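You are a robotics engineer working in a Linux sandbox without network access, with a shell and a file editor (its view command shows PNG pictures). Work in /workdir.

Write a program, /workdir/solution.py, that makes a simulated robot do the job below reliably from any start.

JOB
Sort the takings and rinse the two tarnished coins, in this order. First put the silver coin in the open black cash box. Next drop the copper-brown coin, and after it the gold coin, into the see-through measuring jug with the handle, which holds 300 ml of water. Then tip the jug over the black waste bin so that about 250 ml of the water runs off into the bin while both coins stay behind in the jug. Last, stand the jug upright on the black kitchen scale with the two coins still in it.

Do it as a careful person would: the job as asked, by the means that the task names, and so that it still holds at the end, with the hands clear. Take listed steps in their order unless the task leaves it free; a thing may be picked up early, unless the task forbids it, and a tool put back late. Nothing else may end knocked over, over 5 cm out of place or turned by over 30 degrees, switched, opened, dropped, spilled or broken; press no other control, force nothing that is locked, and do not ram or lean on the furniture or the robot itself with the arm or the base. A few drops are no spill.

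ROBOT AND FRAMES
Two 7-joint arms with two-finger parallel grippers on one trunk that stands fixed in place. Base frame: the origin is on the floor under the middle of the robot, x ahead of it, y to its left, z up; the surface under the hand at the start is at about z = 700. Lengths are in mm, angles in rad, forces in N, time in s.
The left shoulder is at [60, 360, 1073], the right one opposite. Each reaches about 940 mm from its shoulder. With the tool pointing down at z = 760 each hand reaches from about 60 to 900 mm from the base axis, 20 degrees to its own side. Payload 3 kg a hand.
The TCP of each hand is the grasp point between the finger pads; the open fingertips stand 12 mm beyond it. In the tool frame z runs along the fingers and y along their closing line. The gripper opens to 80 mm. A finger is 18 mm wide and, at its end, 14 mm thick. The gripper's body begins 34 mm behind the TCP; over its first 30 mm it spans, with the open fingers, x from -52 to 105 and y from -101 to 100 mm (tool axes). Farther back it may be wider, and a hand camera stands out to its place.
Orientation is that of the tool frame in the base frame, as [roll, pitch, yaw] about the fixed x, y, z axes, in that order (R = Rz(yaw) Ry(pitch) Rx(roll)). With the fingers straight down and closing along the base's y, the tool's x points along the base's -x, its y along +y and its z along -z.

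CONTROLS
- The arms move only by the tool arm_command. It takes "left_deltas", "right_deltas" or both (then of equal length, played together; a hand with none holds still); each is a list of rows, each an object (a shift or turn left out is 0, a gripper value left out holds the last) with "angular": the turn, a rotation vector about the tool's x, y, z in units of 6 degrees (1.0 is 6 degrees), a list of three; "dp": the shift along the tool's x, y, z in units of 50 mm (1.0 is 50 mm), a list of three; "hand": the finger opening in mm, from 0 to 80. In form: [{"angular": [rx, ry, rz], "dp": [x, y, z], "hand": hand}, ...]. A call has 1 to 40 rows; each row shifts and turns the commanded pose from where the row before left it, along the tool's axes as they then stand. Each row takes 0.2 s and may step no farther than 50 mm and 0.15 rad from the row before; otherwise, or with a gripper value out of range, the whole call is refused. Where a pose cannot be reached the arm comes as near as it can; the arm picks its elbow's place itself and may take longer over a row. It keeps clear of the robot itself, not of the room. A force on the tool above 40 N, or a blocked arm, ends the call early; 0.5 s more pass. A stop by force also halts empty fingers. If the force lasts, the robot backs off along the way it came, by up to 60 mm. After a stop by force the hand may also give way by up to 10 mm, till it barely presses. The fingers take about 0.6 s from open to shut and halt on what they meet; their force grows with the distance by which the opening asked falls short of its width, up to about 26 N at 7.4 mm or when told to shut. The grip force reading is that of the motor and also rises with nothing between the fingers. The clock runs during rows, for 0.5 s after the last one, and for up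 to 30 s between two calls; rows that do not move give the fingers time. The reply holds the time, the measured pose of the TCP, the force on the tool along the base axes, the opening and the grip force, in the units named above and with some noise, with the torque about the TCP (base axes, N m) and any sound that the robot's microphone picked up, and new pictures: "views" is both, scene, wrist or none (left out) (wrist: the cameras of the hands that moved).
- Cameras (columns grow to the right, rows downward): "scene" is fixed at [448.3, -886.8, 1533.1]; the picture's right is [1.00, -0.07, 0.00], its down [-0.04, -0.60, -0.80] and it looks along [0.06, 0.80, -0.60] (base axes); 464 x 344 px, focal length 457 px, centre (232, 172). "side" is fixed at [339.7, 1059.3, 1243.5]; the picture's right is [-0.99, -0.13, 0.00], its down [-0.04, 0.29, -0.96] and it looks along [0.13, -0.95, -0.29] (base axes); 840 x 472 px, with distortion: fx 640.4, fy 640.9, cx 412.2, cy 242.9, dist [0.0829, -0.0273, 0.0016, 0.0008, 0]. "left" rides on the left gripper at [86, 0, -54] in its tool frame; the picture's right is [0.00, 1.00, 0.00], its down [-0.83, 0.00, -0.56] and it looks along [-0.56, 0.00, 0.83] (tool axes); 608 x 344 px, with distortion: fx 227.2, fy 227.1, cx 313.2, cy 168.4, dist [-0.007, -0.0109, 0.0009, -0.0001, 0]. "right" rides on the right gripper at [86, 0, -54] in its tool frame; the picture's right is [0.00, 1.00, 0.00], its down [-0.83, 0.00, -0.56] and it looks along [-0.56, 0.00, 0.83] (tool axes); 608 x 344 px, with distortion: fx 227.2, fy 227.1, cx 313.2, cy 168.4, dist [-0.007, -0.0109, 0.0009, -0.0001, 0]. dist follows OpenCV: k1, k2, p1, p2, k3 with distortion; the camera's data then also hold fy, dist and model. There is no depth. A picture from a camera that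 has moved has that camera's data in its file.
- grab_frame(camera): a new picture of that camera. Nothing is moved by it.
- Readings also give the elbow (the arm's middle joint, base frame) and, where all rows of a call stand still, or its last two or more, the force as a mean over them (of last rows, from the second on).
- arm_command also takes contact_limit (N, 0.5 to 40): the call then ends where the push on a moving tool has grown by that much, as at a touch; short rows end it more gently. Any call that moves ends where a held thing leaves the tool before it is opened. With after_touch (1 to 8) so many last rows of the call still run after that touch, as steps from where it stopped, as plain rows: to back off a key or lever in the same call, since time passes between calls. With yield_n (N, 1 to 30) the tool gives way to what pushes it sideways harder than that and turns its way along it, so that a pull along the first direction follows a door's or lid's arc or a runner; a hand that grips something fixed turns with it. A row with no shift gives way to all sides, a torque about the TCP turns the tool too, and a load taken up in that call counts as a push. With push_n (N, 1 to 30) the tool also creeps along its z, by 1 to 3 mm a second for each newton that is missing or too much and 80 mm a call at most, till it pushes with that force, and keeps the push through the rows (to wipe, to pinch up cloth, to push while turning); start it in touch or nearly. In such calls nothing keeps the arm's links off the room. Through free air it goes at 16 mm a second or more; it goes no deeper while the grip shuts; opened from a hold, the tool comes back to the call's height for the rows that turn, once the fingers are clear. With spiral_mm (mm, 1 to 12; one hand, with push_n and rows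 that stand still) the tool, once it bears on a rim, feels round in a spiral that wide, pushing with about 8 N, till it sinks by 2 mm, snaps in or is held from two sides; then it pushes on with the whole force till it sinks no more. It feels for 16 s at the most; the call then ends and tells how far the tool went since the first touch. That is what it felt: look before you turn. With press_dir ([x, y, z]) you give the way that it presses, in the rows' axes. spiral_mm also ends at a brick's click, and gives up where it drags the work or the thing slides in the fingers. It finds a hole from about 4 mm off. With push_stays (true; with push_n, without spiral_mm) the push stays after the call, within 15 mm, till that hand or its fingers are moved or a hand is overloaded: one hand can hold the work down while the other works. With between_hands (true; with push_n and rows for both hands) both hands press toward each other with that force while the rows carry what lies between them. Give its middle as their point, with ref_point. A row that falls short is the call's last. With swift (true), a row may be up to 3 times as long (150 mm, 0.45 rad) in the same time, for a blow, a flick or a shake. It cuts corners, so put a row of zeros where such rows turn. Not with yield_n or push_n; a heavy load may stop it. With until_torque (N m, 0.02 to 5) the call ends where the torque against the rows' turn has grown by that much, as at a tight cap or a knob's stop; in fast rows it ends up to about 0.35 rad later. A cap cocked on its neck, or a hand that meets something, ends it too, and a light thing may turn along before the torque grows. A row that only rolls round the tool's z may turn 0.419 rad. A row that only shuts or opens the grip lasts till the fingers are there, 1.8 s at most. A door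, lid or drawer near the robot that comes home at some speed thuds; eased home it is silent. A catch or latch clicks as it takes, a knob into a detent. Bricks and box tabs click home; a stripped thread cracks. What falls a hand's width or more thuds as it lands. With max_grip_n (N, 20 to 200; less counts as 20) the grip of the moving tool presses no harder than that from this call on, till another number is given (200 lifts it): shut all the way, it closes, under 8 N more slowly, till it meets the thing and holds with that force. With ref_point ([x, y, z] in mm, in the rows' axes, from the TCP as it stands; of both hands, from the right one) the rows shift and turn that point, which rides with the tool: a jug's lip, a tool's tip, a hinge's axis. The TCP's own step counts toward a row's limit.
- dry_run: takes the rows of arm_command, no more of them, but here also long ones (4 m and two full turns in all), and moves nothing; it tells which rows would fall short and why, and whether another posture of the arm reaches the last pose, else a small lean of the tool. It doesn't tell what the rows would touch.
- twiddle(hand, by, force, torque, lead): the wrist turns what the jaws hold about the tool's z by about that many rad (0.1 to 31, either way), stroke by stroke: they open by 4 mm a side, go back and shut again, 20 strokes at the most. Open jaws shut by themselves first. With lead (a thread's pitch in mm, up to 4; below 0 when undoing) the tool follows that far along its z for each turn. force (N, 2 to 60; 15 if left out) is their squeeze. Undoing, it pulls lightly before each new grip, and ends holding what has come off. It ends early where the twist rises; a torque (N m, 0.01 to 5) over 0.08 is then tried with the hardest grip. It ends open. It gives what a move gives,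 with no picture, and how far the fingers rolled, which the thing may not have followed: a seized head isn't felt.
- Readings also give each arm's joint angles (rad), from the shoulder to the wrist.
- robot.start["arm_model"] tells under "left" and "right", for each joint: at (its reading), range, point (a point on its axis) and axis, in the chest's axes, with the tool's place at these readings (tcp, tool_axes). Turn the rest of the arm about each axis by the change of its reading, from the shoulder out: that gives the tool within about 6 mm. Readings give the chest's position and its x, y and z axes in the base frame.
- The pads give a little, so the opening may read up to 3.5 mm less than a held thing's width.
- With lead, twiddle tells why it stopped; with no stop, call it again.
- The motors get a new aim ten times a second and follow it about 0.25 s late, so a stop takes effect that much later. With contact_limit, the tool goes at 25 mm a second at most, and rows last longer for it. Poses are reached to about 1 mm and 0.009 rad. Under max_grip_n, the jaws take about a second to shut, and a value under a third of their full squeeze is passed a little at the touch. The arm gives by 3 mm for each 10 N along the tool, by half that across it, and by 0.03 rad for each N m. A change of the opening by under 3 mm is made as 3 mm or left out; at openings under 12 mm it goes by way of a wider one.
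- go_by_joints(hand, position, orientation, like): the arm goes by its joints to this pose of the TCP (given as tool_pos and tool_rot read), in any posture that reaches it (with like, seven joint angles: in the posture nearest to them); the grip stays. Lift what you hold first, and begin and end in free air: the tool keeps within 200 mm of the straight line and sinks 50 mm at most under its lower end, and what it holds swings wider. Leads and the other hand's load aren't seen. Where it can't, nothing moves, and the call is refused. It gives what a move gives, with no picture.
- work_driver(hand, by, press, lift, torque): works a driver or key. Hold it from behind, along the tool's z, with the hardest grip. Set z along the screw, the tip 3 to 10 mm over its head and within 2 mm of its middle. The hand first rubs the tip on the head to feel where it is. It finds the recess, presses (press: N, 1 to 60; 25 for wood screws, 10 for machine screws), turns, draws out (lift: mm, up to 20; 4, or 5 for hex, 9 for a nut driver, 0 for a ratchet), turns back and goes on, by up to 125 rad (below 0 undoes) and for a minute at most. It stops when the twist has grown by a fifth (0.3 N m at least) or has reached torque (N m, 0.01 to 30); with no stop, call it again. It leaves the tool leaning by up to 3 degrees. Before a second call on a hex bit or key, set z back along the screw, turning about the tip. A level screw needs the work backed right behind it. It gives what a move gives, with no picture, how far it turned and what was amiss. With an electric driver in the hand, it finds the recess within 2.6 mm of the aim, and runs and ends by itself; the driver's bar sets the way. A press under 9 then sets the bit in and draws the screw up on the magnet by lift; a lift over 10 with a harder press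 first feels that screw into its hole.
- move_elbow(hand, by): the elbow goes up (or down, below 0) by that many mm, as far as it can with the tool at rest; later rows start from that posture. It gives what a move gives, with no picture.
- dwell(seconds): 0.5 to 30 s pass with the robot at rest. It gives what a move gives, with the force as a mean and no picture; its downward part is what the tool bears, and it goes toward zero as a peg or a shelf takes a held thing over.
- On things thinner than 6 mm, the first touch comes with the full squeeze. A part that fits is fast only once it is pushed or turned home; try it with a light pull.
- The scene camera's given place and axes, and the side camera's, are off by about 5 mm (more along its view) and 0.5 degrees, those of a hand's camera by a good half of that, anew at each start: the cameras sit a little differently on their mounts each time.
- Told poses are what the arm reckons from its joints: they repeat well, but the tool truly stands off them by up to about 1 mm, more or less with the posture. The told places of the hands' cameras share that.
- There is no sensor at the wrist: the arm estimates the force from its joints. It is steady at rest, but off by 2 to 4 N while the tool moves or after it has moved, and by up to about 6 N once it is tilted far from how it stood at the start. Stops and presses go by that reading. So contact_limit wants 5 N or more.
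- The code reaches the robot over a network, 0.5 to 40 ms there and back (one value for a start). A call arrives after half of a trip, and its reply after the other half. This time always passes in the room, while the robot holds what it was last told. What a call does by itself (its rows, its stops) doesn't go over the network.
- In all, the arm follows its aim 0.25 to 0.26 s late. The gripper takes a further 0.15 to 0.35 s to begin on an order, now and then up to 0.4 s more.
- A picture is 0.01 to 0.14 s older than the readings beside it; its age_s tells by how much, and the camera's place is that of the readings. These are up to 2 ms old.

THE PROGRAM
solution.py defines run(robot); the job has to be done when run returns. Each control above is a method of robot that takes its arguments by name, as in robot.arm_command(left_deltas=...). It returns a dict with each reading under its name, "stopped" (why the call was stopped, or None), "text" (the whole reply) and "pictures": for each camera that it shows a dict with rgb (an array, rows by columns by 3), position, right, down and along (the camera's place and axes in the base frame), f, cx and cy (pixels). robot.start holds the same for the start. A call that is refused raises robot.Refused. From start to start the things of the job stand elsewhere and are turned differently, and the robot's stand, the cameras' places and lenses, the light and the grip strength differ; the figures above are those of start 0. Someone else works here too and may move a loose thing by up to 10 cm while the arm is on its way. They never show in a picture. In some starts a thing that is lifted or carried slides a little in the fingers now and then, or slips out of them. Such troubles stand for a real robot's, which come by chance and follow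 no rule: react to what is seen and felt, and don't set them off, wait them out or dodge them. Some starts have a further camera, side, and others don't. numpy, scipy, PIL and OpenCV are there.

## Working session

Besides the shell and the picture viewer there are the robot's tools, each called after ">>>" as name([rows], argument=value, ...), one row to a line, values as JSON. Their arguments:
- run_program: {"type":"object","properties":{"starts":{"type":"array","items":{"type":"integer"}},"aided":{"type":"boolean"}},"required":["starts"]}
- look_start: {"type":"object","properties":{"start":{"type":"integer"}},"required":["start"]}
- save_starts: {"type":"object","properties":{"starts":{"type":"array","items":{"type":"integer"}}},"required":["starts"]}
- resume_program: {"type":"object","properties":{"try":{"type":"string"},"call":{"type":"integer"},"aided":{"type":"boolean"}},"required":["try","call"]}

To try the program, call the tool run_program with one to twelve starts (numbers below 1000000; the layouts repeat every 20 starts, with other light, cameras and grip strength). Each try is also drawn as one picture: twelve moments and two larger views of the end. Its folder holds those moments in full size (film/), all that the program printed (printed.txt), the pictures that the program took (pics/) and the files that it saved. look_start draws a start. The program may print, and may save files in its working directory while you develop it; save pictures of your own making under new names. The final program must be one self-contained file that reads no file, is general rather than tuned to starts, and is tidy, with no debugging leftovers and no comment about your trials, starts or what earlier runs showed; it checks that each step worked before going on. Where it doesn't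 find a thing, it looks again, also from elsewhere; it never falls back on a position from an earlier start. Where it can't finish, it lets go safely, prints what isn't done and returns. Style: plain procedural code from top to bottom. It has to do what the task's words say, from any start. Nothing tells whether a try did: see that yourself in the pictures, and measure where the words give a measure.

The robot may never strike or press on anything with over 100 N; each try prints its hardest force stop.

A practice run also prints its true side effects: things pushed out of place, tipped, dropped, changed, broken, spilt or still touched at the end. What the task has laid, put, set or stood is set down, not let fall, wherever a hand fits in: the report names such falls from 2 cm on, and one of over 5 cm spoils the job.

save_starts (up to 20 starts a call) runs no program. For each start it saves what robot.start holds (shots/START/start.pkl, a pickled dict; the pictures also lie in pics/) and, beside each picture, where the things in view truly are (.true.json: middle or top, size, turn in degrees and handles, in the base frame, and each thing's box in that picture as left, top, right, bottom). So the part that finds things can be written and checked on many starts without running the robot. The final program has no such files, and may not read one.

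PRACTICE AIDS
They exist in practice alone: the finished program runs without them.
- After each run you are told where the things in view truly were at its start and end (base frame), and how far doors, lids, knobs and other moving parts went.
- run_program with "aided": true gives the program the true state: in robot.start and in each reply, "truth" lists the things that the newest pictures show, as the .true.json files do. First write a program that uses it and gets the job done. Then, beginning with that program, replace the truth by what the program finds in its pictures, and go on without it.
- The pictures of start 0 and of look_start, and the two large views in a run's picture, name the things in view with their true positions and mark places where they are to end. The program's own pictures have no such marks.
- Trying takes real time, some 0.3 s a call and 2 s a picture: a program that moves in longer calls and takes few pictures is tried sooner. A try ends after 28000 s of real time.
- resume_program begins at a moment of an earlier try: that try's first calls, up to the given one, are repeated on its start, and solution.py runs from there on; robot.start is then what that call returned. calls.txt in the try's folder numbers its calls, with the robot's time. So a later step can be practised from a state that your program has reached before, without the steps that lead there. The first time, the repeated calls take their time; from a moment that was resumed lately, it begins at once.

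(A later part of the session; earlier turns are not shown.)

>>> run_program(starts=[73,74,75,76,77,78,79,80], aided=true)

```text
start 73: the program ran to its end; ended at 220 s after 138 calls; force stops 0; side effects: none; picture: runs/019_start73/film.png
truly, at the start (base frame, mm): coin middle [455.0, -220.0, 701.0], turned -90.0 degrees; cash box middle [815.0, -368.0, 726.0], turned -169.0 degrees; coin middle [464.0, -286.0, 701.0], turned 85.0 degrees; measuring jug middle [577.0, -201.0, 772.0], turned -93.0 degrees; coin middle [467.0, 92.0, 701.0], turned 26.0 degrees; waste bin middle [560.0, 300.0, 835.0], turned -90.0 degrees; kitchen scale pan top [828.0, 30.0, 718.0], turned -90.0 degrees
truly, at the end (base frame, mm): coin middle [816.0, -354.0, 705.0], turned -154.0 degrees; cash box middle [815.0, -368.0, 727.0], turned -169.0 degrees; coin middle [837.0, 62.0, 723.0], turned 27.0 degrees; measuring jug middle [814.0, 23.0, 790.0], turned -152.0 degrees; coin middle [857.0, 48.0, 723.0], turned 72.0 degrees; waste bin middle [560.0, 300.0, 835.0], turned -90.0 degrees; kitchen scale pan top [828.0, 30.0, 718.0], turned -90.0 degrees
truly, parts that move: kitchen scale tare button slides from 0 (shut) to 2 (open) mm: -0 at the start, -0 to -0 on the way, -0 at the end; cash box key turns from 0 (shut) to 90 (open) degrees: 0 at the start, 0 to 0 on the way, 0 at the end; cupboard door turns from 0 (shut) to 110 (open) degrees: 0 at the start, 0 to 0 on the way, 0 at the end; cash box lid turns from 0 (shut) to 105 (open) degrees: 105 at the start, 105 to 105 on the way, 105 at the end; glass cleaner trigger turns from 0 (shut) to 20 (open) degrees: -0 at the start, -0 to -0 on the way, -0 at the end; mailer lid turns from 0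 (shut) to 125 (open) degrees: -0 at the start, -0 to -0 on the way, -0 at the end; equals key slides from 0 (shut) to 2 (open) mm: -0 at the start, -0 to -0 on the way, -0 at the end; times key slides from 0 (shut) to 2 (open) mm: -0 at the start, -0 to -0 on the way, -0 at the end
Done: the silver coin into the cash box
Done: the copper coin into the jug
Done: the gold coin into the jug
Done: pouring the water off
Done: the jug onto the scale

start 74: the program ran to its end; ended at 220 s after 136 calls; force stops 0; side effects: none; picture: runs/019_start74/film.png
truly, at the start (base frame, mm): coin middle [466.0, -195.0, 701.0], turned -165.0 degrees; cash box middle [766.0, -344.0, 726.0], turned -161.0 degrees; coin middle [472.0, -271.0, 701.0], turned 177.0 degrees; measuring jug middle [577.0, -112.0, 772.0], turned -172.0 degrees; coin middle [455.0, 100.0, 701.0], turned -90.0 degrees; waste bin middle [560.0, 300.0, 835.0], turned -90.0 degrees; kitchen scale pan top [828.0, 30.0, 718.0], turned -90.0 degrees
truly, at the end (base frame, mm): coin middle [761.0, -327.0, 705.0], turned 93.0 degrees; cash box middle [766.0, -344.0, 727.0], turned -161.0 degrees; coin middle [841.0, 0.0, 723.0], turned 152.0 degrees; measuring jug middle [824.0, 46.0, 790.0], turned 110.0 degrees; coin middle [842.0, -1.0, 725.0], turned 43.0 degrees; waste bin middle [560.0, 300.0, 835.0], turned -90.0 degrees; kitchen scale pan top [828.0, 30.0, 718.0], turned -90.0 degrees
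truly, parts that move: cash box key turns from 0 (shut) to 90 (open) degrees: 0 at the start, 0 to 0 on the way, 0 at the end; kitchen scale tare button slides from 0 (shut) to 2 (open) mm: -0 at the start, -0 to -0 on the way, -0 at the end; cash box lid turns from 0 (shut) to 105 (open) degrees: 105 at the start, 105 to 105 on the way, 105 at the end; cupboard door turns from 0 (shut) to 110 (open) degrees: 0 at the start, 0 to 0 on the way, 0 at the end; mailer lid turns from 0 (shut) to 125 (open) degrees: -0 at the start, -0 to -0 on the way, -0 at the end; equals key slides from 0 (shut) to 2 (open) mm: -0 at the start, -0 to -0 on the way, -0 at the end; plus key slides from 0 (shut) to 2 (open) mm: -0 at the start, -0 to -0 on the way, -0 at the end; minus key slides from 0 (shut) to 2 (open) mm: -0 at the start, -0 to -0 on the way, -0 at the end
Done: the silver coin into the cash box
Done: the copper coin into the jug
Done: the gold coin into the jug
Done: pouring the water off
Done: the jug onto the scale

start 75: the program ran to its end; ended at 207 s after 133 calls; force stops 0; side effects: none; picture: runs/019_start75/film.png
truly, at the start (base frame, mm): coin middle [380.0, 35.0, 701.0], turned 35.0 degrees; cash box middle [525.0, -236.0, 726.0], turned 140.0 degrees; coin middle [357.0, -3.0, 701.0], turned -135.0 degrees; measuring jug middle [563.0, 32.0, 772.0], turned 117.0 degrees; coin middle [640.0, 279.0, 701.0], turned -135.0 degrees; waste bin middle [856.0, 347.0, 835.0], turned -135.0 degrees; kitchen scale pan top [854.0, -34.0, 718.0], turned -135.0 degrees
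truly, at the end (base frame, mm): coin middle [536.0, -223.0, 705.0], turned -81.0 degrees; cash box middle [525.0, -236.0, 727.0], turned 140.0 degrees; coin middle [880.0, -47.0, 723.0], turned -155.0 degrees; measuring jug middle [839.0, -23.0, 790.0], turned 145.0 degrees; coin middle [882.0, -48.0, 725.0], turned 47.0 degrees; waste bin middle [856.0, 347.0, 835.0], turned -135.0 degrees; kitchen scale pan top [854.0, -34.0, 718.0], turned -135.0 degrees
truly, parts that move: cash box lid turns from 0 (shut) to 105 (open) degrees: 105 at the start, 105 to 105 on the way, 105 at the end; glass cleaner trigger turns from 0 (shut) to 20 (open) degrees: -0 at the start, -0 to -0 on the way, -0 at the end; cash box key turns from 0 (shut) to 90 (open) degrees: 0 at the start, 0 to 0 on the way, 0 at the end; kitchen scale tare button slides from 0 (shut) to 2 (open) mm: -0 at the start, -0 to -0 on the way, -0 at the end; cupboard door turns from 0 (shut) to 110 (open) degrees: 0 at the start, 0 to 0 on the way, 0 at the end; mailer lid turns from 0 (shut) to 125 (open) degrees: -0 at the start, -0 to -0 on the way, -0 at the end; equals key slides from 0 (shut) to 2 (open) mm: -0 at the start, -0 to -0 on the way, -0 at the end; plus key slides from 0 (shut) to 2 (open) mm: -0 at the start, -0 to -0 on the way, -0 at the end
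Done: the silver coin into the cash box
Done: the copper coin into the jug
Done: the gold coin into the jug
Done: pouring the water off
Done: the jug onto the scale

start 76: the program ran to its end; ended at 246 s after 154 calls; force stops 0; side effects: none; picture: runs/019_start76/film.png
truly, at the start (base frame, mm): coin middle [466.0, 49.0, 701.0], turned -151.0 degrees; cash box middle [624.0, -302.0, 726.0], turned -36.0 degrees; coin middle [392.0, -39.0, 701.0], turned -135.0 degrees; measuring jug middle [612.0, 8.0, 772.0], turned -44.0 degrees; coin middle [675.0, 244.0, 701.0], turned -135.0 degrees; waste bin middle [891.0, 311.0, 835.0], turned -135.0 degrees; kitchen scale pan top [890.0, -69.0, 718.0], turned -135.0 degrees; cash box lid middle [701.0, -196.0, 834.0], turned to 105.0 degrees (shut 0.0, open 105.0)
truly, at the end (base frame, mm): coin middle [618.0, -315.0, 705.0], turned -97.0 degrees; cash box middle [624.0, -302.0, 727.0], turned -36.0 degrees; coin middle [919.0, -59.0, 723.0], turned 89.0 degrees; measuring jug middle [876.0, -78.0, 790.0], turned -166.0 degrees; coin middle [922.0, -83.0, 723.0], turned -8.0 degrees; waste bin middle [891.0, 311.0, 835.0], turned -135.0 degrees; kitchen scale pan top [890.0, -69.0, 718.0], turned -135.0 degrees
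truly, parts that move: cash box lid turns from 0 (shut) to 105 (open) degrees: 105 at the start, 105 to 105 on the way, 105 at the end; kitchen scale tare button slides from 0 (shut) to 2 (open) mm: -0 at the start, -0 to -0 on the way, -0 at the end; cupboard door turns from 0 (shut) to 110 (open) degrees: 0 at the start, 0 to 0 on the way, 0 at the end; cash box key turns from 0 (shut) to 90 (open) degrees: 0 at the start, 0 to 0 on the way, 0 at the end; mailer lid turns from 0 (shut) to 125 (open) degrees: -0 at the start, -0 to -0 on the way, -0 at the end; equals key slides from 0 (shut) to 2 (open) mm: -0 at the start, -0 to -0 on the way, -0 at the end; plus key slides from 0 (shut) to 2 (open) mm: -0 at the start, -0 to -0 on the way, -0 at the end; minus key slides from 0 (shut) to 2 (open) mm: -0 at the start, -0 to -0 on the way, -0 at the end
Done: the silver coin into the cash box
Done: the copper coin into the jug
Done: the gold coin into the jug
Done: pouring the water off
Done: the jug onto the scale

start 77: the program ran to its end; ended at 242 s after 157 calls; force stops 0; side effects: water jug is still touched; picture: runs/019_start77/film.png
truly, at the start (base frame, mm): coin middle [515.0, 161.0, 701.0], turned 92.0 degrees; cash box middle [541.0, -168.0, 726.0], turned -54.0 degrees; coin middle [416.0, 36.0, 701.0], turned 104.0 degrees; measuring jug middle [609.0, 100.0, 772.0], turned 61.0 degrees; coin middle [675.0, 315.0, 701.0], turned -135.0 degrees; waste bin middle [891.0, 382.0, 835.0], turned -135.0 degrees; kitchen scale pan top [890.0, 1.0, 718.0], turned -135.0 degrees
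truly, at the end (base frame, mm): coin middle [524.0, -181.0, 705.0], turned 136.0 degrees; cash box middle [541.0, -168.0, 727.0], turned -54.0 degrees; coin middle [584.0, 48.0, 758.0], turned -3.0 degrees; measuring jug middle [608.0, 94.0, 822.0], turned 64.0 degrees; coin middle [583.0, 47.0, 760.0], turned -103.0 degrees; waste bin middle [891.0, 382.0, 835.0], turned -135.0 degrees; kitchen scale pan top [890.0, 1.0, 718.0], turned -135.0 degrees; kitchen scale tare button middle [777.0, 36.0, 719.0], slid to -0.0 (shut 0.0, open 2.0); cash box lid middle [646.0, -91.0, 834.0], turned to 105.0 degrees (shut 0.0, open 105.0); plywood card middle [700.0, -64.0, 701.0], turned -135.0 degrees; kitchen scale middle [877.0, 14.0, 709.0], turned -135.0 degrees; ink pad middle [795.0, -159.0, 708.0], turned -135.0 degrees; mailer lid middle [998.0, 204.0, 732.0], turned to -0.0 degrees (shut 0.0, open 125.0); mailer box middle [1004.0, 198.0, 716.0], turned -135.0 degrees; cash box key middle [456.0, -230.0, 732.0], turned to 0.0 degrees (shut 0.0, open 90.0)
truly, parts that move: cash box lid turns from 0 (shut) to 105 (open) degrees: 105 at the start, 105 to 105 on the way, 105 at the end; kitchen scale tare button slides from 0 (shut) to 2 (open) mm: -0 at the start, -0 to -0 on the way, -0 at the end; cash box key turns from 0 (shut) to 90 (open) degrees: 0 at the start, 0 to 0 on the way, 0 at the end; cupboard door turns from 0 (shut) to 110 (open) degrees: 0 at the start, 0 to 0 on the way, 0 at the end; mailer lid turns from 0 (shut) to 125 (open) degrees: -0 at the start, -0 to -0 on the way, -0 at the end; point key slides from 0 (shut) to 2 (open) mm: -0 at the start, -0 to -0 on the way, -0 at the end; top drawer slides from 0 (shut) to 380 (open) mm: 0 at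 the start, 0 to 0 on the way, 0 at the end; two key slides from 0 (shut) to 2 (open) mm: -0 at the start, -0 to -0 on the way, -0 at the end
Done: the silver coin into the cash box
Done: the copper coin into the jug
Done: the gold coin into the jug
Done: pouring the water off
Held up: there is no clear way for the jug.
Held up: there is no clear way for the jug.
Held up: there is no clear way for the jug.
Held up: there is no clear way for the jug.
Not done: the jug onto the scale
The hands are not clear: there is no clear way for the jug.

start 78: the program ran to its end; ended at 406 s after 180 calls; force stops 0; side effects: none; picture: runs/019_start78/film.png
truly, at the start (base frame, mm): coin middle [398.0, -128.0, 701.0], turned 34.0 degrees; cash box middle [672.0, -305.0, 726.0], turned -17.0 degrees; coin middle [392.0, -188.0, 701.0], turned -120.0 degrees; measuring jug middle [520.0, -65.0, 772.0], turned -90.0 degrees; coin middle [405.0, 150.0, 701.0], turned -90.0 degrees; waste bin middle [510.0, 350.0, 835.0], turned -90.0 degrees; kitchen scale pan top [778.0, 80.0, 718.0], turned -90.0 degrees; cash box lid middle [711.0, -181.0, 834.0], turned to 105.0 degrees (shut 0.0, open 105.0)
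truly, at the end (base frame, mm): coin middle [669.0, -315.0, 705.0], turned 70.0 degrees; cash box middle [672.0, -305.0, 727.0], turned -17.0 degrees; coin middle [510.0, -52.0, 705.0], turned -110.0 degrees; measuring jug middle [520.0, -65.0, 772.0], turned -90.0 degrees; coin middle [405.0, 150.0, 701.0], turned -90.0 degrees; waste bin middle [510.0, 350.0, 835.0], turned -90.0 degrees; kitchen scale pan top [778.0, 80.0, 718.0], turned -90.0 degrees
truly, parts that move: cash box lid turns from 0 (shut) to 105 (open) degrees: 105 at the start, 105 to 105 on the way, 105 at the end; kitchen scale tare button slides from 0 (shut) to 2 (open) mm: -0 at the start, -0 to -0 on the way, -0 at the end; cash box key turns from 0 (shut) to 90 (open) degrees: 0 at the start, 0 to 0 on the way, 0 at the end; cupboard door turns from 0 (shut) to 110 (open) degrees: 0 at the start, 0 to 0 on the way, 0 at the end; mailer lid turns from 0 (shut) to 125 (open) degrees: -0 at the start, -0 to -0 on the way, -0 at the end; equals key slides from 0 (shut) to 2 (open) mm: -0 at the start, -0 to -0 on the way, -0 at the end; plus key slides from 0 (shut) to 2 (open) mm: -0 at the start, -0 to -0 on the way, -0 at the end; minus key slides from 0 (shut) to 2 (open) mm: -0 at the start, -0 to -0 on the way, -0 at the end
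Done: the silver coin into the cash box
Held up: the copper coin slipped out of the fingers and is not to be seen.
Held up: these were not found: copper.
Held up: these were not found: copper.
Held up: these were not found: copper.
Not done: the copper coin into the jug; the gold coin into the jug; pouring the water off; the jug onto the scale

start 79: the program ran to its end; ended at 278 s after 176 calls; force stops 0; side effects: none; picture: runs/019_start79/film.png
truly, at the start (base frame, mm): coin middle [414.0, 124.0, 701.0], turned -135.0 degrees; cash box middle [539.0, -209.0, 726.0], turned -43.0 degrees; coin middle [357.0, 67.0, 701.0], turned -135.0 degrees; measuring jug middle [566.0, 112.0, 772.0], turned 83.0 degrees; coin middle [631.0, 332.0, 701.0], turned 87.0 degrees; waste bin middle [856.0, 417.0, 835.0], turned -135.0 degrees; kitchen scale pan top [854.0, 37.0, 718.0], turned -135.0 degrees
truly, at the end (base frame, mm): coin middle [530.0, -219.0, 705.0], turned -88.0 degrees; cash box middle [539.0, -209.0, 727.0], turned -43.0 degrees; coin middle [870.0, 7.0, 723.0], turned -48.0 degrees; measuring jug middle [846.0, 49.0, 790.0], turned 132.0 degrees; coin middle [885.0, 18.0, 725.0], turned 88.0 degrees; waste bin middle [871.0, 437.0, 835.0], turned -134.0 degrees; kitchen scale pan top [854.0, 37.0, 718.0], turned -135.0 degrees
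truly, parts that move: cash box lid turns from 0 (shut) to 105 (open) degrees: 105 at the start, 105 to 105 on the way, 105 at the end; glass cleaner trigger turns from 0 (shut) to 20 (open) degrees: -0 at the start, -0 to -0 on the way, -0 at the end; kitchen scale tare button slides from 0 (shut) to 2 (open) mm: -0 at the start, -0 to -0 on the way, -0 at the end; cash box key turns from 0 (shut) to 90 (open) degrees: 0 at the start, 0 to 0 on the way, 0 at the end; cupboard door turns from 0 (shut) to 110 (open) degrees: 0 at the start, 0 to 0 on the way, 0 at the end; mailer lid turns from 0 (shut) to 125 (open) degrees: -0 at the start, -0 to -0 on the way, -0 at the end; equals key slides from 0 (shut) to 2 (open) mm: -0 at the start, -0 to -0 on the way, -0 at the end; plus key slides from 0 (shut) to 2 (open) mm: -0 at the start, -0 to -0 on the way, -0 at the end
Done: the silver coin into the cash box
Done: the copper coin into the jug
Done: the gold coin into the jug
Done: pouring the water off
Done: the jug onto the scale

start 80: the program ran to its end; ended at 238 s after 151 calls; force stops 0; side effects: none; picture: runs/019_start80/film.png
truly, at the start (base frame, mm): coin middle [390.0, -129.0, 701.0], turned -98.0 degrees; cash box middle [773.0, -312.0, 726.0], turned -177.0 degrees; coin middle [405.0, -250.0, 701.0], turned -90.0 degrees; measuring jug middle [520.0, -50.0, 772.0], turned 130.0 degrees; coin middle [405.0, 150.0, 701.0], turned -90.0 degrees; waste bin middle [510.0, 350.0, 835.0], turned -90.0 degrees; kitchen scale pan top [778.0, 80.0, 718.0], turned -90.0 degrees
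truly, at the end (base frame, mm): coin middle [775.0, -304.0, 705.0], turned 136.0 degrees; cash box middle [773.0, -312.0, 727.0], turned -177.0 degrees; coin middle [771.0, 47.0, 723.0], turned -156.0 degrees; measuring jug middle [789.0, 93.0, 790.0], turned 71.0 degrees; coin middle [773.0, 45.0, 725.0], turned -39.0 degrees; waste bin middle [510.0, 350.0, 835.0], turned -90.0 degrees; kitchen scale pan top [778.0, 80.0, 718.0], turned -90.0 degrees
truly, parts that move: cash box lid turns from 0 (shut) to 105 (open) degrees: 105 at the start, 105 to 105 on the way, 105 at the end; kitchen scale tare button slides from 0 (shut) to 2 (open) mm: -0 at the start, -0 to -0 on the way, -0 at the end; cash box key turns from 0 (shut) to 90 (open) degrees: 0 at the start, 0 to 0 on the way, 0 at the end; cupboard door turns from 0 (shut) to 110 (open) degrees: 0 at the start, 0 to 0 on the way, 0 at the end; glass cleaner trigger turns from 0 (shut) to 20 (open) degrees: -0 at the start, -0 to -0 on the way, -0 at the end; mailer lid turns from 0 (shut) to 125 (open) degrees: -0 at the start, -0 to -0 on the way, -0 at the end; equals key slides from 0 (shut) to 2 (open) mm: -0 at the start, -0 to -0 on the way, -0 at the end; plus key slides from 0 (shut) to 2 (open) mm: -0 at the start, -0 to -0 on the way, -0 at the end
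Done: the silver coin into the cash box
Done: the copper coin into the jug
Done: the gold coin into the jug
Done: pouring the water off
Done: the jug onto the scale
```

```bash
cd /workdir/dev; python3 sumr.py 019 | cut -c1-230
```

```text
== 019_start73 done 5 calls/time ['138', '219.5'] []
== 019_start74 done 5 calls/time ['136', '219.9'] []
== 019_start75 done 5 calls/time ['133', '207.3'] []
== 019_start76 done 5 calls/time ['154', '245.6'] []
    grip [-0.2  0.   7. ] centre [ 914.  378. 1096.] yaw 30 tilt 46.0 true ([915.0, 380.0, 1094.0], 40.0, 46)
    grip [-0.8  0.   6.5] centre [ 923.  372. 1090.] yaw 30 tilt 62.5 true ([925.0, 374.0, 1089.0], 44.0, 62)
    grip [-0.6  0.   6.5] centre [ 915.  368. 1083.] yaw 30 tilt 72.2 true ([917.0, 370.0, 1081.0], 51.0, 72)
    grip [-0.6  0.   6.5] centre [ 909.  364. 1077.] yaw 30 tilt 77.7 true ([911.0, 366.0, 1076.0], 60.0, 77)
    grip [0.7 0.  7.1] centre [613.  20. 816.] yaw -4 tilt 0.0 true ([613.0, 21.0, 812.0], 5.0, 1)
== 019_start77 done 4 calls/time ['156', '242.2'] ['Held up: there is no clear way for the jug.', 'Held up: there is no clear way for the jug.', 'Not done: the jug onto the scale', 'The hands are not clear: there is no clear way f
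== 019_start78 done 1 calls/time ['180', '406.0'] ['Held up: these were not found: copper.', 'Held up: these were not found: copper.', 'Held up: these were not found: copper.', 'Not done: the copper coin into the jug; the gold coi
    61 92.8 move<deliver_coin<move_coin<run left 5 [512.7, -52.4, 860.9] [3.138, 0.002, -2.878] F [-0.6, 0.1, -0.2 |  stopped in row 5 (left hand): the held thing left the tool; the commanded pose is now the measured 
    SURVEY missing ['copper'] ['bin e1.4 y0', 'jug e0.1 y1', 'scale e1.1 y-0', 'box e1.8 y-0', 'copper e2.7 y0', 'gold e0.7 y0'] {'bin': [511.26, 350.65, 0.0], 'jug': [520.1, -50.89, -1.56], 'scale': [778
    SURVEY missing ['copper'] ['bin e1.5 y0', 'jug e0.6 y0', 'scale e0.9 y-0', 'box e2.0 y-0', 'copper e2.7 y0', 'gold e0.7 y0'] {'bin': [511.5, 350.18, 0.0], 'jug': [520.57, -50.94, -1.57], 'scale': [778
    SURVEY missing ['copper'] ['bin e1.8 y0', 'jug e0.6 y0', 'scale e1.0 y-0', 'box e1.4 y-0', 'copper e2.7 y0', 'gold e0.7 y0'] {'bin': [511.73, 350.3, 0.0], 'jug': [520.57, -50.82, -1.57], 'scale': [778
    SURVEY missing ['copper'] ['bin e1.0 y0', 'jug e0.8 y-0', 'scale e1.6 y-0', 'box e0.6 y-0', 'copper e2.7 y0', 'gold e3.5 y0'] {'bin': [510.98, 350.32, 0.0], 'jug': [520.82, -50.71, -1.57], 'scale': [7
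    SURVEY missing ['copper'] ['bin e1.3 y0', 'jug e1.1 y-0', 'scale e2.5 y-0', 'box e0.8 y-0', 'copper e2.7 y0', 'gold e1.6 y0'] {'bin': [511.33, 350.18, 0.0], 'jug': [521.1, -50.84, -1.57], 'scale': [78
    SURVEY missing ['copper'] ['bin e1.6 y0', 'jug e1.1 y-0', 'scale e2.2 y-0', 'box e1.1 y-0', 'copper e2.7 y0', 'gold e3.8 y0'] {'bin': [511.56, 350.2, 0.0], 'jug': [521.13, -50.78, -1.57], 'scale': [78
    SURVEY missing ['copper'] ['bin e1.6 y0', 'jug e0.9 y-0', 'scale e2.0 y-0', 'box e0.4 y-0', 'copper e2.7 y0', 'gold e3.5 y0'] {'bin': [511.35, 350.91, 0.0], 'jug': [520.88, -50.62, -1.57], 'scale': [7
    SURVEY missing ['copper'] ['bin e1.4 y0', 'jug e0.9 y-0', 'scale e2.5 y-0', 'box e0.9 y-0', 'copper e2.7 y0', 'gold e1.8 y0'] {'bin': [511.39, 350.38, 0.0], 'jug': [520.89, -50.63, -1.57], 'scale': [7
    SURVEY missing ['copper'] ['bin e1.5 y0', 'jug e1.0 y-0', 'scale e2.2 y-0', 'box e1.1 y-0', 'copper e2.7 y0', 'gold e1.6 y0'] {'bin': [511.48, 350.26, 0.0], 'jug': [521.0, -50.71, -1.57], 'scale': [78
== 019_start79 done 5 calls/time ['176', '278.0'] []
    80 115.5 move<reach<deliver_coin<move_coin left 13 [607.3, 131.2, 916.1] [3.14, 0.003, -2.473] F [2.0, 0.8, 0. |  stopped in row 11 (left hand): the held thing left the tool; the commanded pose is now the measured
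    arrived gold released False -> False calls 5 [631.0, 332.0, 746.0] gold e184.6 y0 BAD
    check gold 1.5 gold e185.9 y0 BAD
    check gold 0.5 gold e185.9 y0 BAD
    check bin 25.8 bin e6.4 y0 [176.89   0.78]
== 019_start80 done 5 calls/time ['151', '238.1'] []
    55 88.5 move<reach<deliver_coin<move_coin left 13 [532.4, -145.6, 894.7] [-3.136, 0.007, -2.567] F [2.3, 1.6,  |  stopped in row 10 (left hand): the held thing left the tool; the commanded pose is now the measured
    arrived copper released False -> False calls 3 [545.0, -190.0, 701.0] copper e0.7 y0
```

```bash
cd /workdir; tail -22 runs/019_start77/trace.txt | cut -c1-230; echo; sed -n '/PINCH copper/,/SURVEY/p' runs/019_start78/trace.txt | tail -22 | cut -c1-200;  echo; grep -n -B6 -A3 "TRUTH bin" runs/019_start79/trace.txt | cut -c1-200
```

```text
136 204.1 move<reach<travel<survey left 9 [419.9, 170.2, 1199.3] [3.14, -0.25, -3.046] F [2.1, 0.3, -0.4] w 79.7 q [0.34, -0.34, 0.07, 2.07, 0.14, 1.63, 0.49]  
138 206.5 move<reach<travel<survey left 7 [649.7, 201.8, 1180.9] [3.141, -0.22, 3.101] F [0.4, 0.1, 0.6] w 79.7 q [0.25, 0.33, -0.0, 1.31, 0.04, 1.72, 0.21]  
140 209.5 move<reach<travel<park left 11 [521.9, 560.3, 1279.4] [3.14, 0.354, 1.885] F [0.4, -0.6, -0.5] w 79.7 q [-0.02, -0.14, -0.48, 1.7, 0.28, 1.63, -1.74]  
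141 212.8 move<reach<travel<survey right 12 [419.5, -170.0, 1199.6] [3.142, -0.248, 3.04] F [-1.3, -0.9, -1.6] w 79.6 q [0.46, -0.34, -0.03, 2.07, 0.12, 1.63, 0.52]  
143 215.0 move<reach<travel<survey right 7 [649.9, -200.2, 1179.7] [3.138, -0.223, -3.093] F [-1.8, -1.5, -0.2] w 79.6 q [0.34, 0.34, -0.12, 1.31, 0.08, 1.72, 0.18]  
  SURVEY missing [] ['bin e2.3 y0', 'jug e0.9 y0', 'scale e1.4 y0', 'box e3.1 y-1'] {'bin': [893.22, 382.52, 0.0], 'jug': [603.53, 84.54, 1.09], 'scale': [891.21, 1.72, 3.93], 'box': [541.86, -165.0, -0.95]}
145 225.9 move<reach<travel<park right 11 [521.2, -559.5, 1281.5] [-3.138, 0.348, -1.883] F [-0.3, -2.2, 0.5] w 79.6 q [0.1, -0.16, -0.58, 1.69, 0.26, 1.63, -1.73]  
146 227.2 set_opening<take_jug<get_jug<weigh_jug left 1 [522.2, 559.8, 1279.4] [3.138, 0.352, 1.887] F [0.8, 0.5, 0.4] w 75.7 q [-0.02, -0.14, -0.48, 1.7, 0.28, 1.63, -1.74]  
147 230.5 move<reach<travel<take_jug left 13 [647.8, 172.7, 942.2] [-2.969, -0.005, 2.66] F [0.4, 0.4, 0.7] w 75.7 q [0.33, 0.37, -0.06, 1.9, 0.24, 0.92, -0.36]  
148 231.3 move<reach<take_jug<get_jug left 1 [650.4, 173.0, 941.5] [-2.972, 0.002, 2.658] F [0.1, 0.3, -0.3] w 75.7 q [0.33, 0.38, -0.06, 1.9, 0.24, 0.92, -0.36]  
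  check jug 2.2 jug e2.7 y-0 [578.91   0.77]
150 233.1 move<reach<take_jug<get_jug left 4 [643.7, 161.5, 875.3] [-2.972, 0.0, 2.65] F [-0.7, 0.8, 1.8] w 75.7 q [0.33, 0.48, -0.04, 1.93, 0.26, 0.78, -0.38]  
  check jug 0.7 jug e3.3 y-0 [593.52   0.69]
152 234.2 move<reach<take_jug<get_jug left 1 [644.0, 159.5, 871.6] [-2.972, 0.0, 2.65] F [1.2, 1.0, 1.4] w 75.7 q [0.33, 0.49, -0.03, 1.93, 0.26, 0.78, -0.38]  
153 237.3 move<take_jug<get_jug<weigh_jug left 13 [639.5, 151.2, 812.7] [-2.972, 0.0, 2.65] F [1.4, -0.4, 1.2] w 75.7 q [0.33, 0.6, -0.01, 1.92, 0.28, 0.67, -0.4]  
   TRUTH copper moved [585.  56.] -> [584.  48.] [584.0, 48.0, 710.0] -3.0 3
   TRUTH jug moved [603.  85.] -> [603.  81.] [609.0, 94.0, 775.0] 64.0 3
   TRUTH gold moved [584.  55.] -> [584.  48.] [584.0, 48.0, 713.0] -103.0 3
154 239.0 set_opening<take_jug<get_jug<weigh_jug left 1 [639.7, 150.6, 812.8] [-2.974, -0.002, 2.651] F [-0.3, 0.1, 0.9] w 48.2 q [0.33, 0.6, -0.01, 1.92, 0.28, 0.67, -0.39]  
155 240.7 move<take_jug<get_jug<weigh_jug left 6 [639.2, 151.6, 825.8] [-2.974, -0.002, 2.651] F [-0.9, -0.1, -3.5] w 48.2 q [0.33, 0.57, -0.01, 1.93, 0.27, 0.69, -0.39]  
156 242.2 move<take_jug<get_jug<weigh_jug left 5 [638.9, 151.5, 859.5] [-2.965, 0.002, 2.651] F [1.2, -0.2, -2.6] w 48.2 q [0.33, 0.5, -0.01, 1.94, 0.27, 0.75, -0.38]  
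  grip [-0.  -0.  -1.9] centre [608.  94. 823.] yaw 62 tilt 3.0 true ([608.0, 94.0, 822.0], 64.0, 4)

53 81.9 move<touch_down<touch_coin<pick_up_coin left 11 [394.0, -188.8, 713.0] [3.141, 0.001, -3.14] F [1.4, 0.1, 1.3] w 42.0 q [0.58, 0.96, 0.46, 1.72, -0.67, 0.62, 1.44] stopped in row 7 (left hand)
54 83.5 set_opening<pick_up_coin<move_coin<run left 1 [394.0, -188.8, 713.0] [3.141, 0.001, -3.14] F [1.4, 0.0, 1.2] w 24.4 q [0.58, 0.96, 0.46, 1.72, -0.67, 0.62, 1.44]  
55 84.8 move<pick_up_coin<move_coin<run left 4 [394.2, -187.8, 723.9] [3.141, 0.001, -3.14] F [0.0, 0.6, -1.1] w 24.4 q [0.57, 0.93, 0.47, 1.74, -0.66, 0.63, 1.43]  
56 86.2 move<pick_up_coin<move_coin<run left 4 [393.4, -188.7, 757.6] [3.138, -0.005, 3.134] F [0.1, 2.0, -0.6] w 24.4 q [0.54, 0.86, 0.51, 1.77, -0.63, 0.68, 1.4]  
   TRUTH copper moved [ 391. -188.] -> [510. -52.] [510.0, -52.0, 930.0] -105.0 0
57 90.2 move<reach<deliver_coin<move_coin left 15 [511.5, -51.5, 941.6] [-3.138, -0.002, -2.876] F [0.9, 0.0, -0.3] w 24.4 q [0.14, 0.41, 0.64, 1.96, -0.31, 0.87, 1.21]  
  check jug 2.9 jug e2.5 y-0 [8.6839e+02 7.3000e-01]
61 92.8 move<deliver_coin<move_coin<run left 5 [512.7, -52.4, 860.9] [3.138, 0.002, -2.878] F [-0.6, 0.1, -0.2] w 0.0 q [0.22, 0.56, 0.54, 1.96, -0.42, 0.74, 1.28] stopped in row 5 (left hand): the he
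62 94.2 set_opening<coin_arrived<coin_arrived<move_coin left 1 [512.7, -52.2, 861.1] [3.138, 0.002, -2.877] F [-0.7, -0.4, -0.1] w 41.8 q [0.22, 0.56, 0.54, 1.96, -0.42, 0.74, 1.28]  
63 96.3 move<reach<travel<go_and_look left 5 [432.4, -52.5, 929.9] [3.138, 0.0, -3.141] F [-0.3, -0.9, -1.2] w 41.8 q [0.14, 0.28, 0.71, 2.18, -0.27, 0.77, 1.02]  
65 102.7 move<reach<travel<go_and_look left 24 [592.3, -52.6, 929.7] [3.14, 0.003, -0.004] F [-0.4, -0.7, -0.7] w 41.8 q [-0.16, 0.86, 1.05, 1.65, -0.8, 1.13, -2.04]  
67 104.7 lift_elbow<travel<go_and_look<coin_arrived left 0 [592.3, -53.0, 929.9] [3.14, 0.003, -0.002] F [-0.7, 0.2, -1.4] w 41.8 q [0.29, 0.57, 0.44, 1.69, -0.28, 0.95, -2.32]  
68 110.3 move<reach<travel<go_and_look left 24 [432.0, -52.0, 929.3] [-3.136, 0.005, 3.141] F [1.1, -1.1, -0.5] w 41.8 q [0.78, 0.21, 0.05, 2.2, -0.02, 0.73, 0.85]  
70 116.6 move<reach<travel<go_and_look left 24 [593.6, -52.1, 929.3] [-3.133, 0.005, 0.003] F [-1.1, -0.3, -0.4] w 41.8 q [0.3, 0.58, 0.42, 1.68, -0.28, 0.96, -2.31]  
72 118.5 set_opening<survey<run<<module> left 1 [593.4, -52.2, 929.2] [-3.133, 0.005, 0.005] F [-1.6, -0.4, -0.2] w 79.8 q [0.3, 0.58, 0.41, 1.68, -0.28, 0.96, -2.31]  
73 120.0 set_opening<survey<run<<module> right 1 [519.1, -560.7, 1279.6] [-3.141, 0.356, -1.892] F [-1.3, -0.1, -2.2] w 80.0 q [-0.43, -0.13, -0.12, 1.7, 0.33, 1.65, -1.78]  
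77 126.3 move<reach<travel<survey left 26 [419.9, 171.1, 1198.6] [-3.136, -0.245, -3.044] F [-1.3, -1.8, -0.4] w 79.8 q [0.16, -0.36, 0.21, 2.08, 0.18, 1.63, 0.44]  
79 128.8 move<reach<travel<survey left 7 [650.4, 200.0, 1179.6] [3.136, -0.224, 3.091] F [0.2, 0.2, 1.4] w 79.8 q [0.12, 0.34, 0.16, 1.3, -0.01, 1.72, 0.23]  
81 132.0 move<reach<travel<park left 11 [518.7, 560.3, 1278.2] [3.138, 0.36, 1.887] F [1.3, 0.0, -0.2] w 79.8 q [-0.18, -0.14, -0.35, 1.71, 0.3, 1.63, -1.76]  
82 135.4 move<reach<travel<survey right 12 [419.7, -169.9, 1199.3] [-3.141, -0.248, 3.04] F [-0.6, -1.4, -0.3] w 80.0 q [-0.44, -0.47, 0.69, 2.06, 0.36, 1.7, 0.26]  
84 137.8 move<reach<travel<survey right 7 [650.5, -200.3, 1179.8] [-3.141, -0.225, -3.093] F [-1.0, -2.2, -1.0] w 80.0 q [-0.36, 0.44, 0.82, 1.29, -0.24, 1.75, 0.38]  
  SURVEY missing ['copper'] ['bin e1.4 y0', 'jug e0.1 y1', 'scale e1.1 y-0', 'box e1.8 y-0', 'copper e2.7 y0', 'gold e0.7 y0'] {'bin': [511.26, 350.65, 0.0], 'jug': [520.1, -50.89, -1.56], 'scale': [7

97-  check gold 2.8 gold e1.8 y0 
98-110 163.8 move<reach<touch_coin<pick_up_coin left 6 [674.0, 187.8, 740.0] [-3.14, 0.002, 0.007] F [-0.2, -0.1, -1.1] w 42.2 q [0.25, 0.8, 0.03, 1.81, -0.04, 0.54, -2.83]  
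99-  check gold 0.5 gold e1.4 y0 
100-112 165.8 move<reach<touch_coin<pick_up_coin left 4 [674.3, 189.9, 718.2] [3.137, -0.001, 0.0] F [-0.5, 0.6, -1.5] w 42.2 q [0.23, 0.84, 0.04, 1.79, -0.04, 0.5, -2.84]  
101-113 166.5 move<reach<touch_coin<pick_up_coin left 1 [674.6, 190.1, 719.5] [-3.14, 0.002, -0.002] F [0.0, 1.2, -0.2] w 42.2 q [0.24, 0.84, 0.03, 1.79, -0.05, 0.51, -2.84]  
102-114 168.9 move<touch_down<touch_coin<pick_up_coin left 11 [674.9, 189.6, 712.8] [-3.14, 0.002, -0.002] F [0.5, 2.2, -0.9] w 42.2 q [0.24, 0.86, 0.03, 1.78, -0.05, 0.51, -2.84] stopped in row 9 (le
103:   TRUTH bin moved [856. 417.] -> [871. 437.] [871.0, 437.0, 835.0] -134.0 0
104-115 170.7 set_opening<pick_up_coin<move_coin<run left 1 [674.6, 189.9, 712.8] [-3.14, 0.002, -0.002] F [0.3, 2.4, -1.0] w 21.8 q [0.24, 0.86, 0.03, 1.78, -0.05, 0.5, -2.84]  
105-116 172.1 move<pick_up_coin<move_coin<run left 4 [674.9, 189.5, 724.2] [-3.14, 0.002, -0.002] F [1.7, -0.7, -0.7] w 21.8 q [0.23, 0.83, 0.04, 1.79, -0.06, 0.52, -2.84]  
106-117 173.4 move<pick_up_coin<move_coin<run left 4 [673.3, 190.3, 756.7] [3.138, -0.003, 0.003] F [0.7, -1.4, 0.2] w 21.8 q [0.22, 0.75, 0.05, 1.84, -0.06, 0.55, -2.83]  
```

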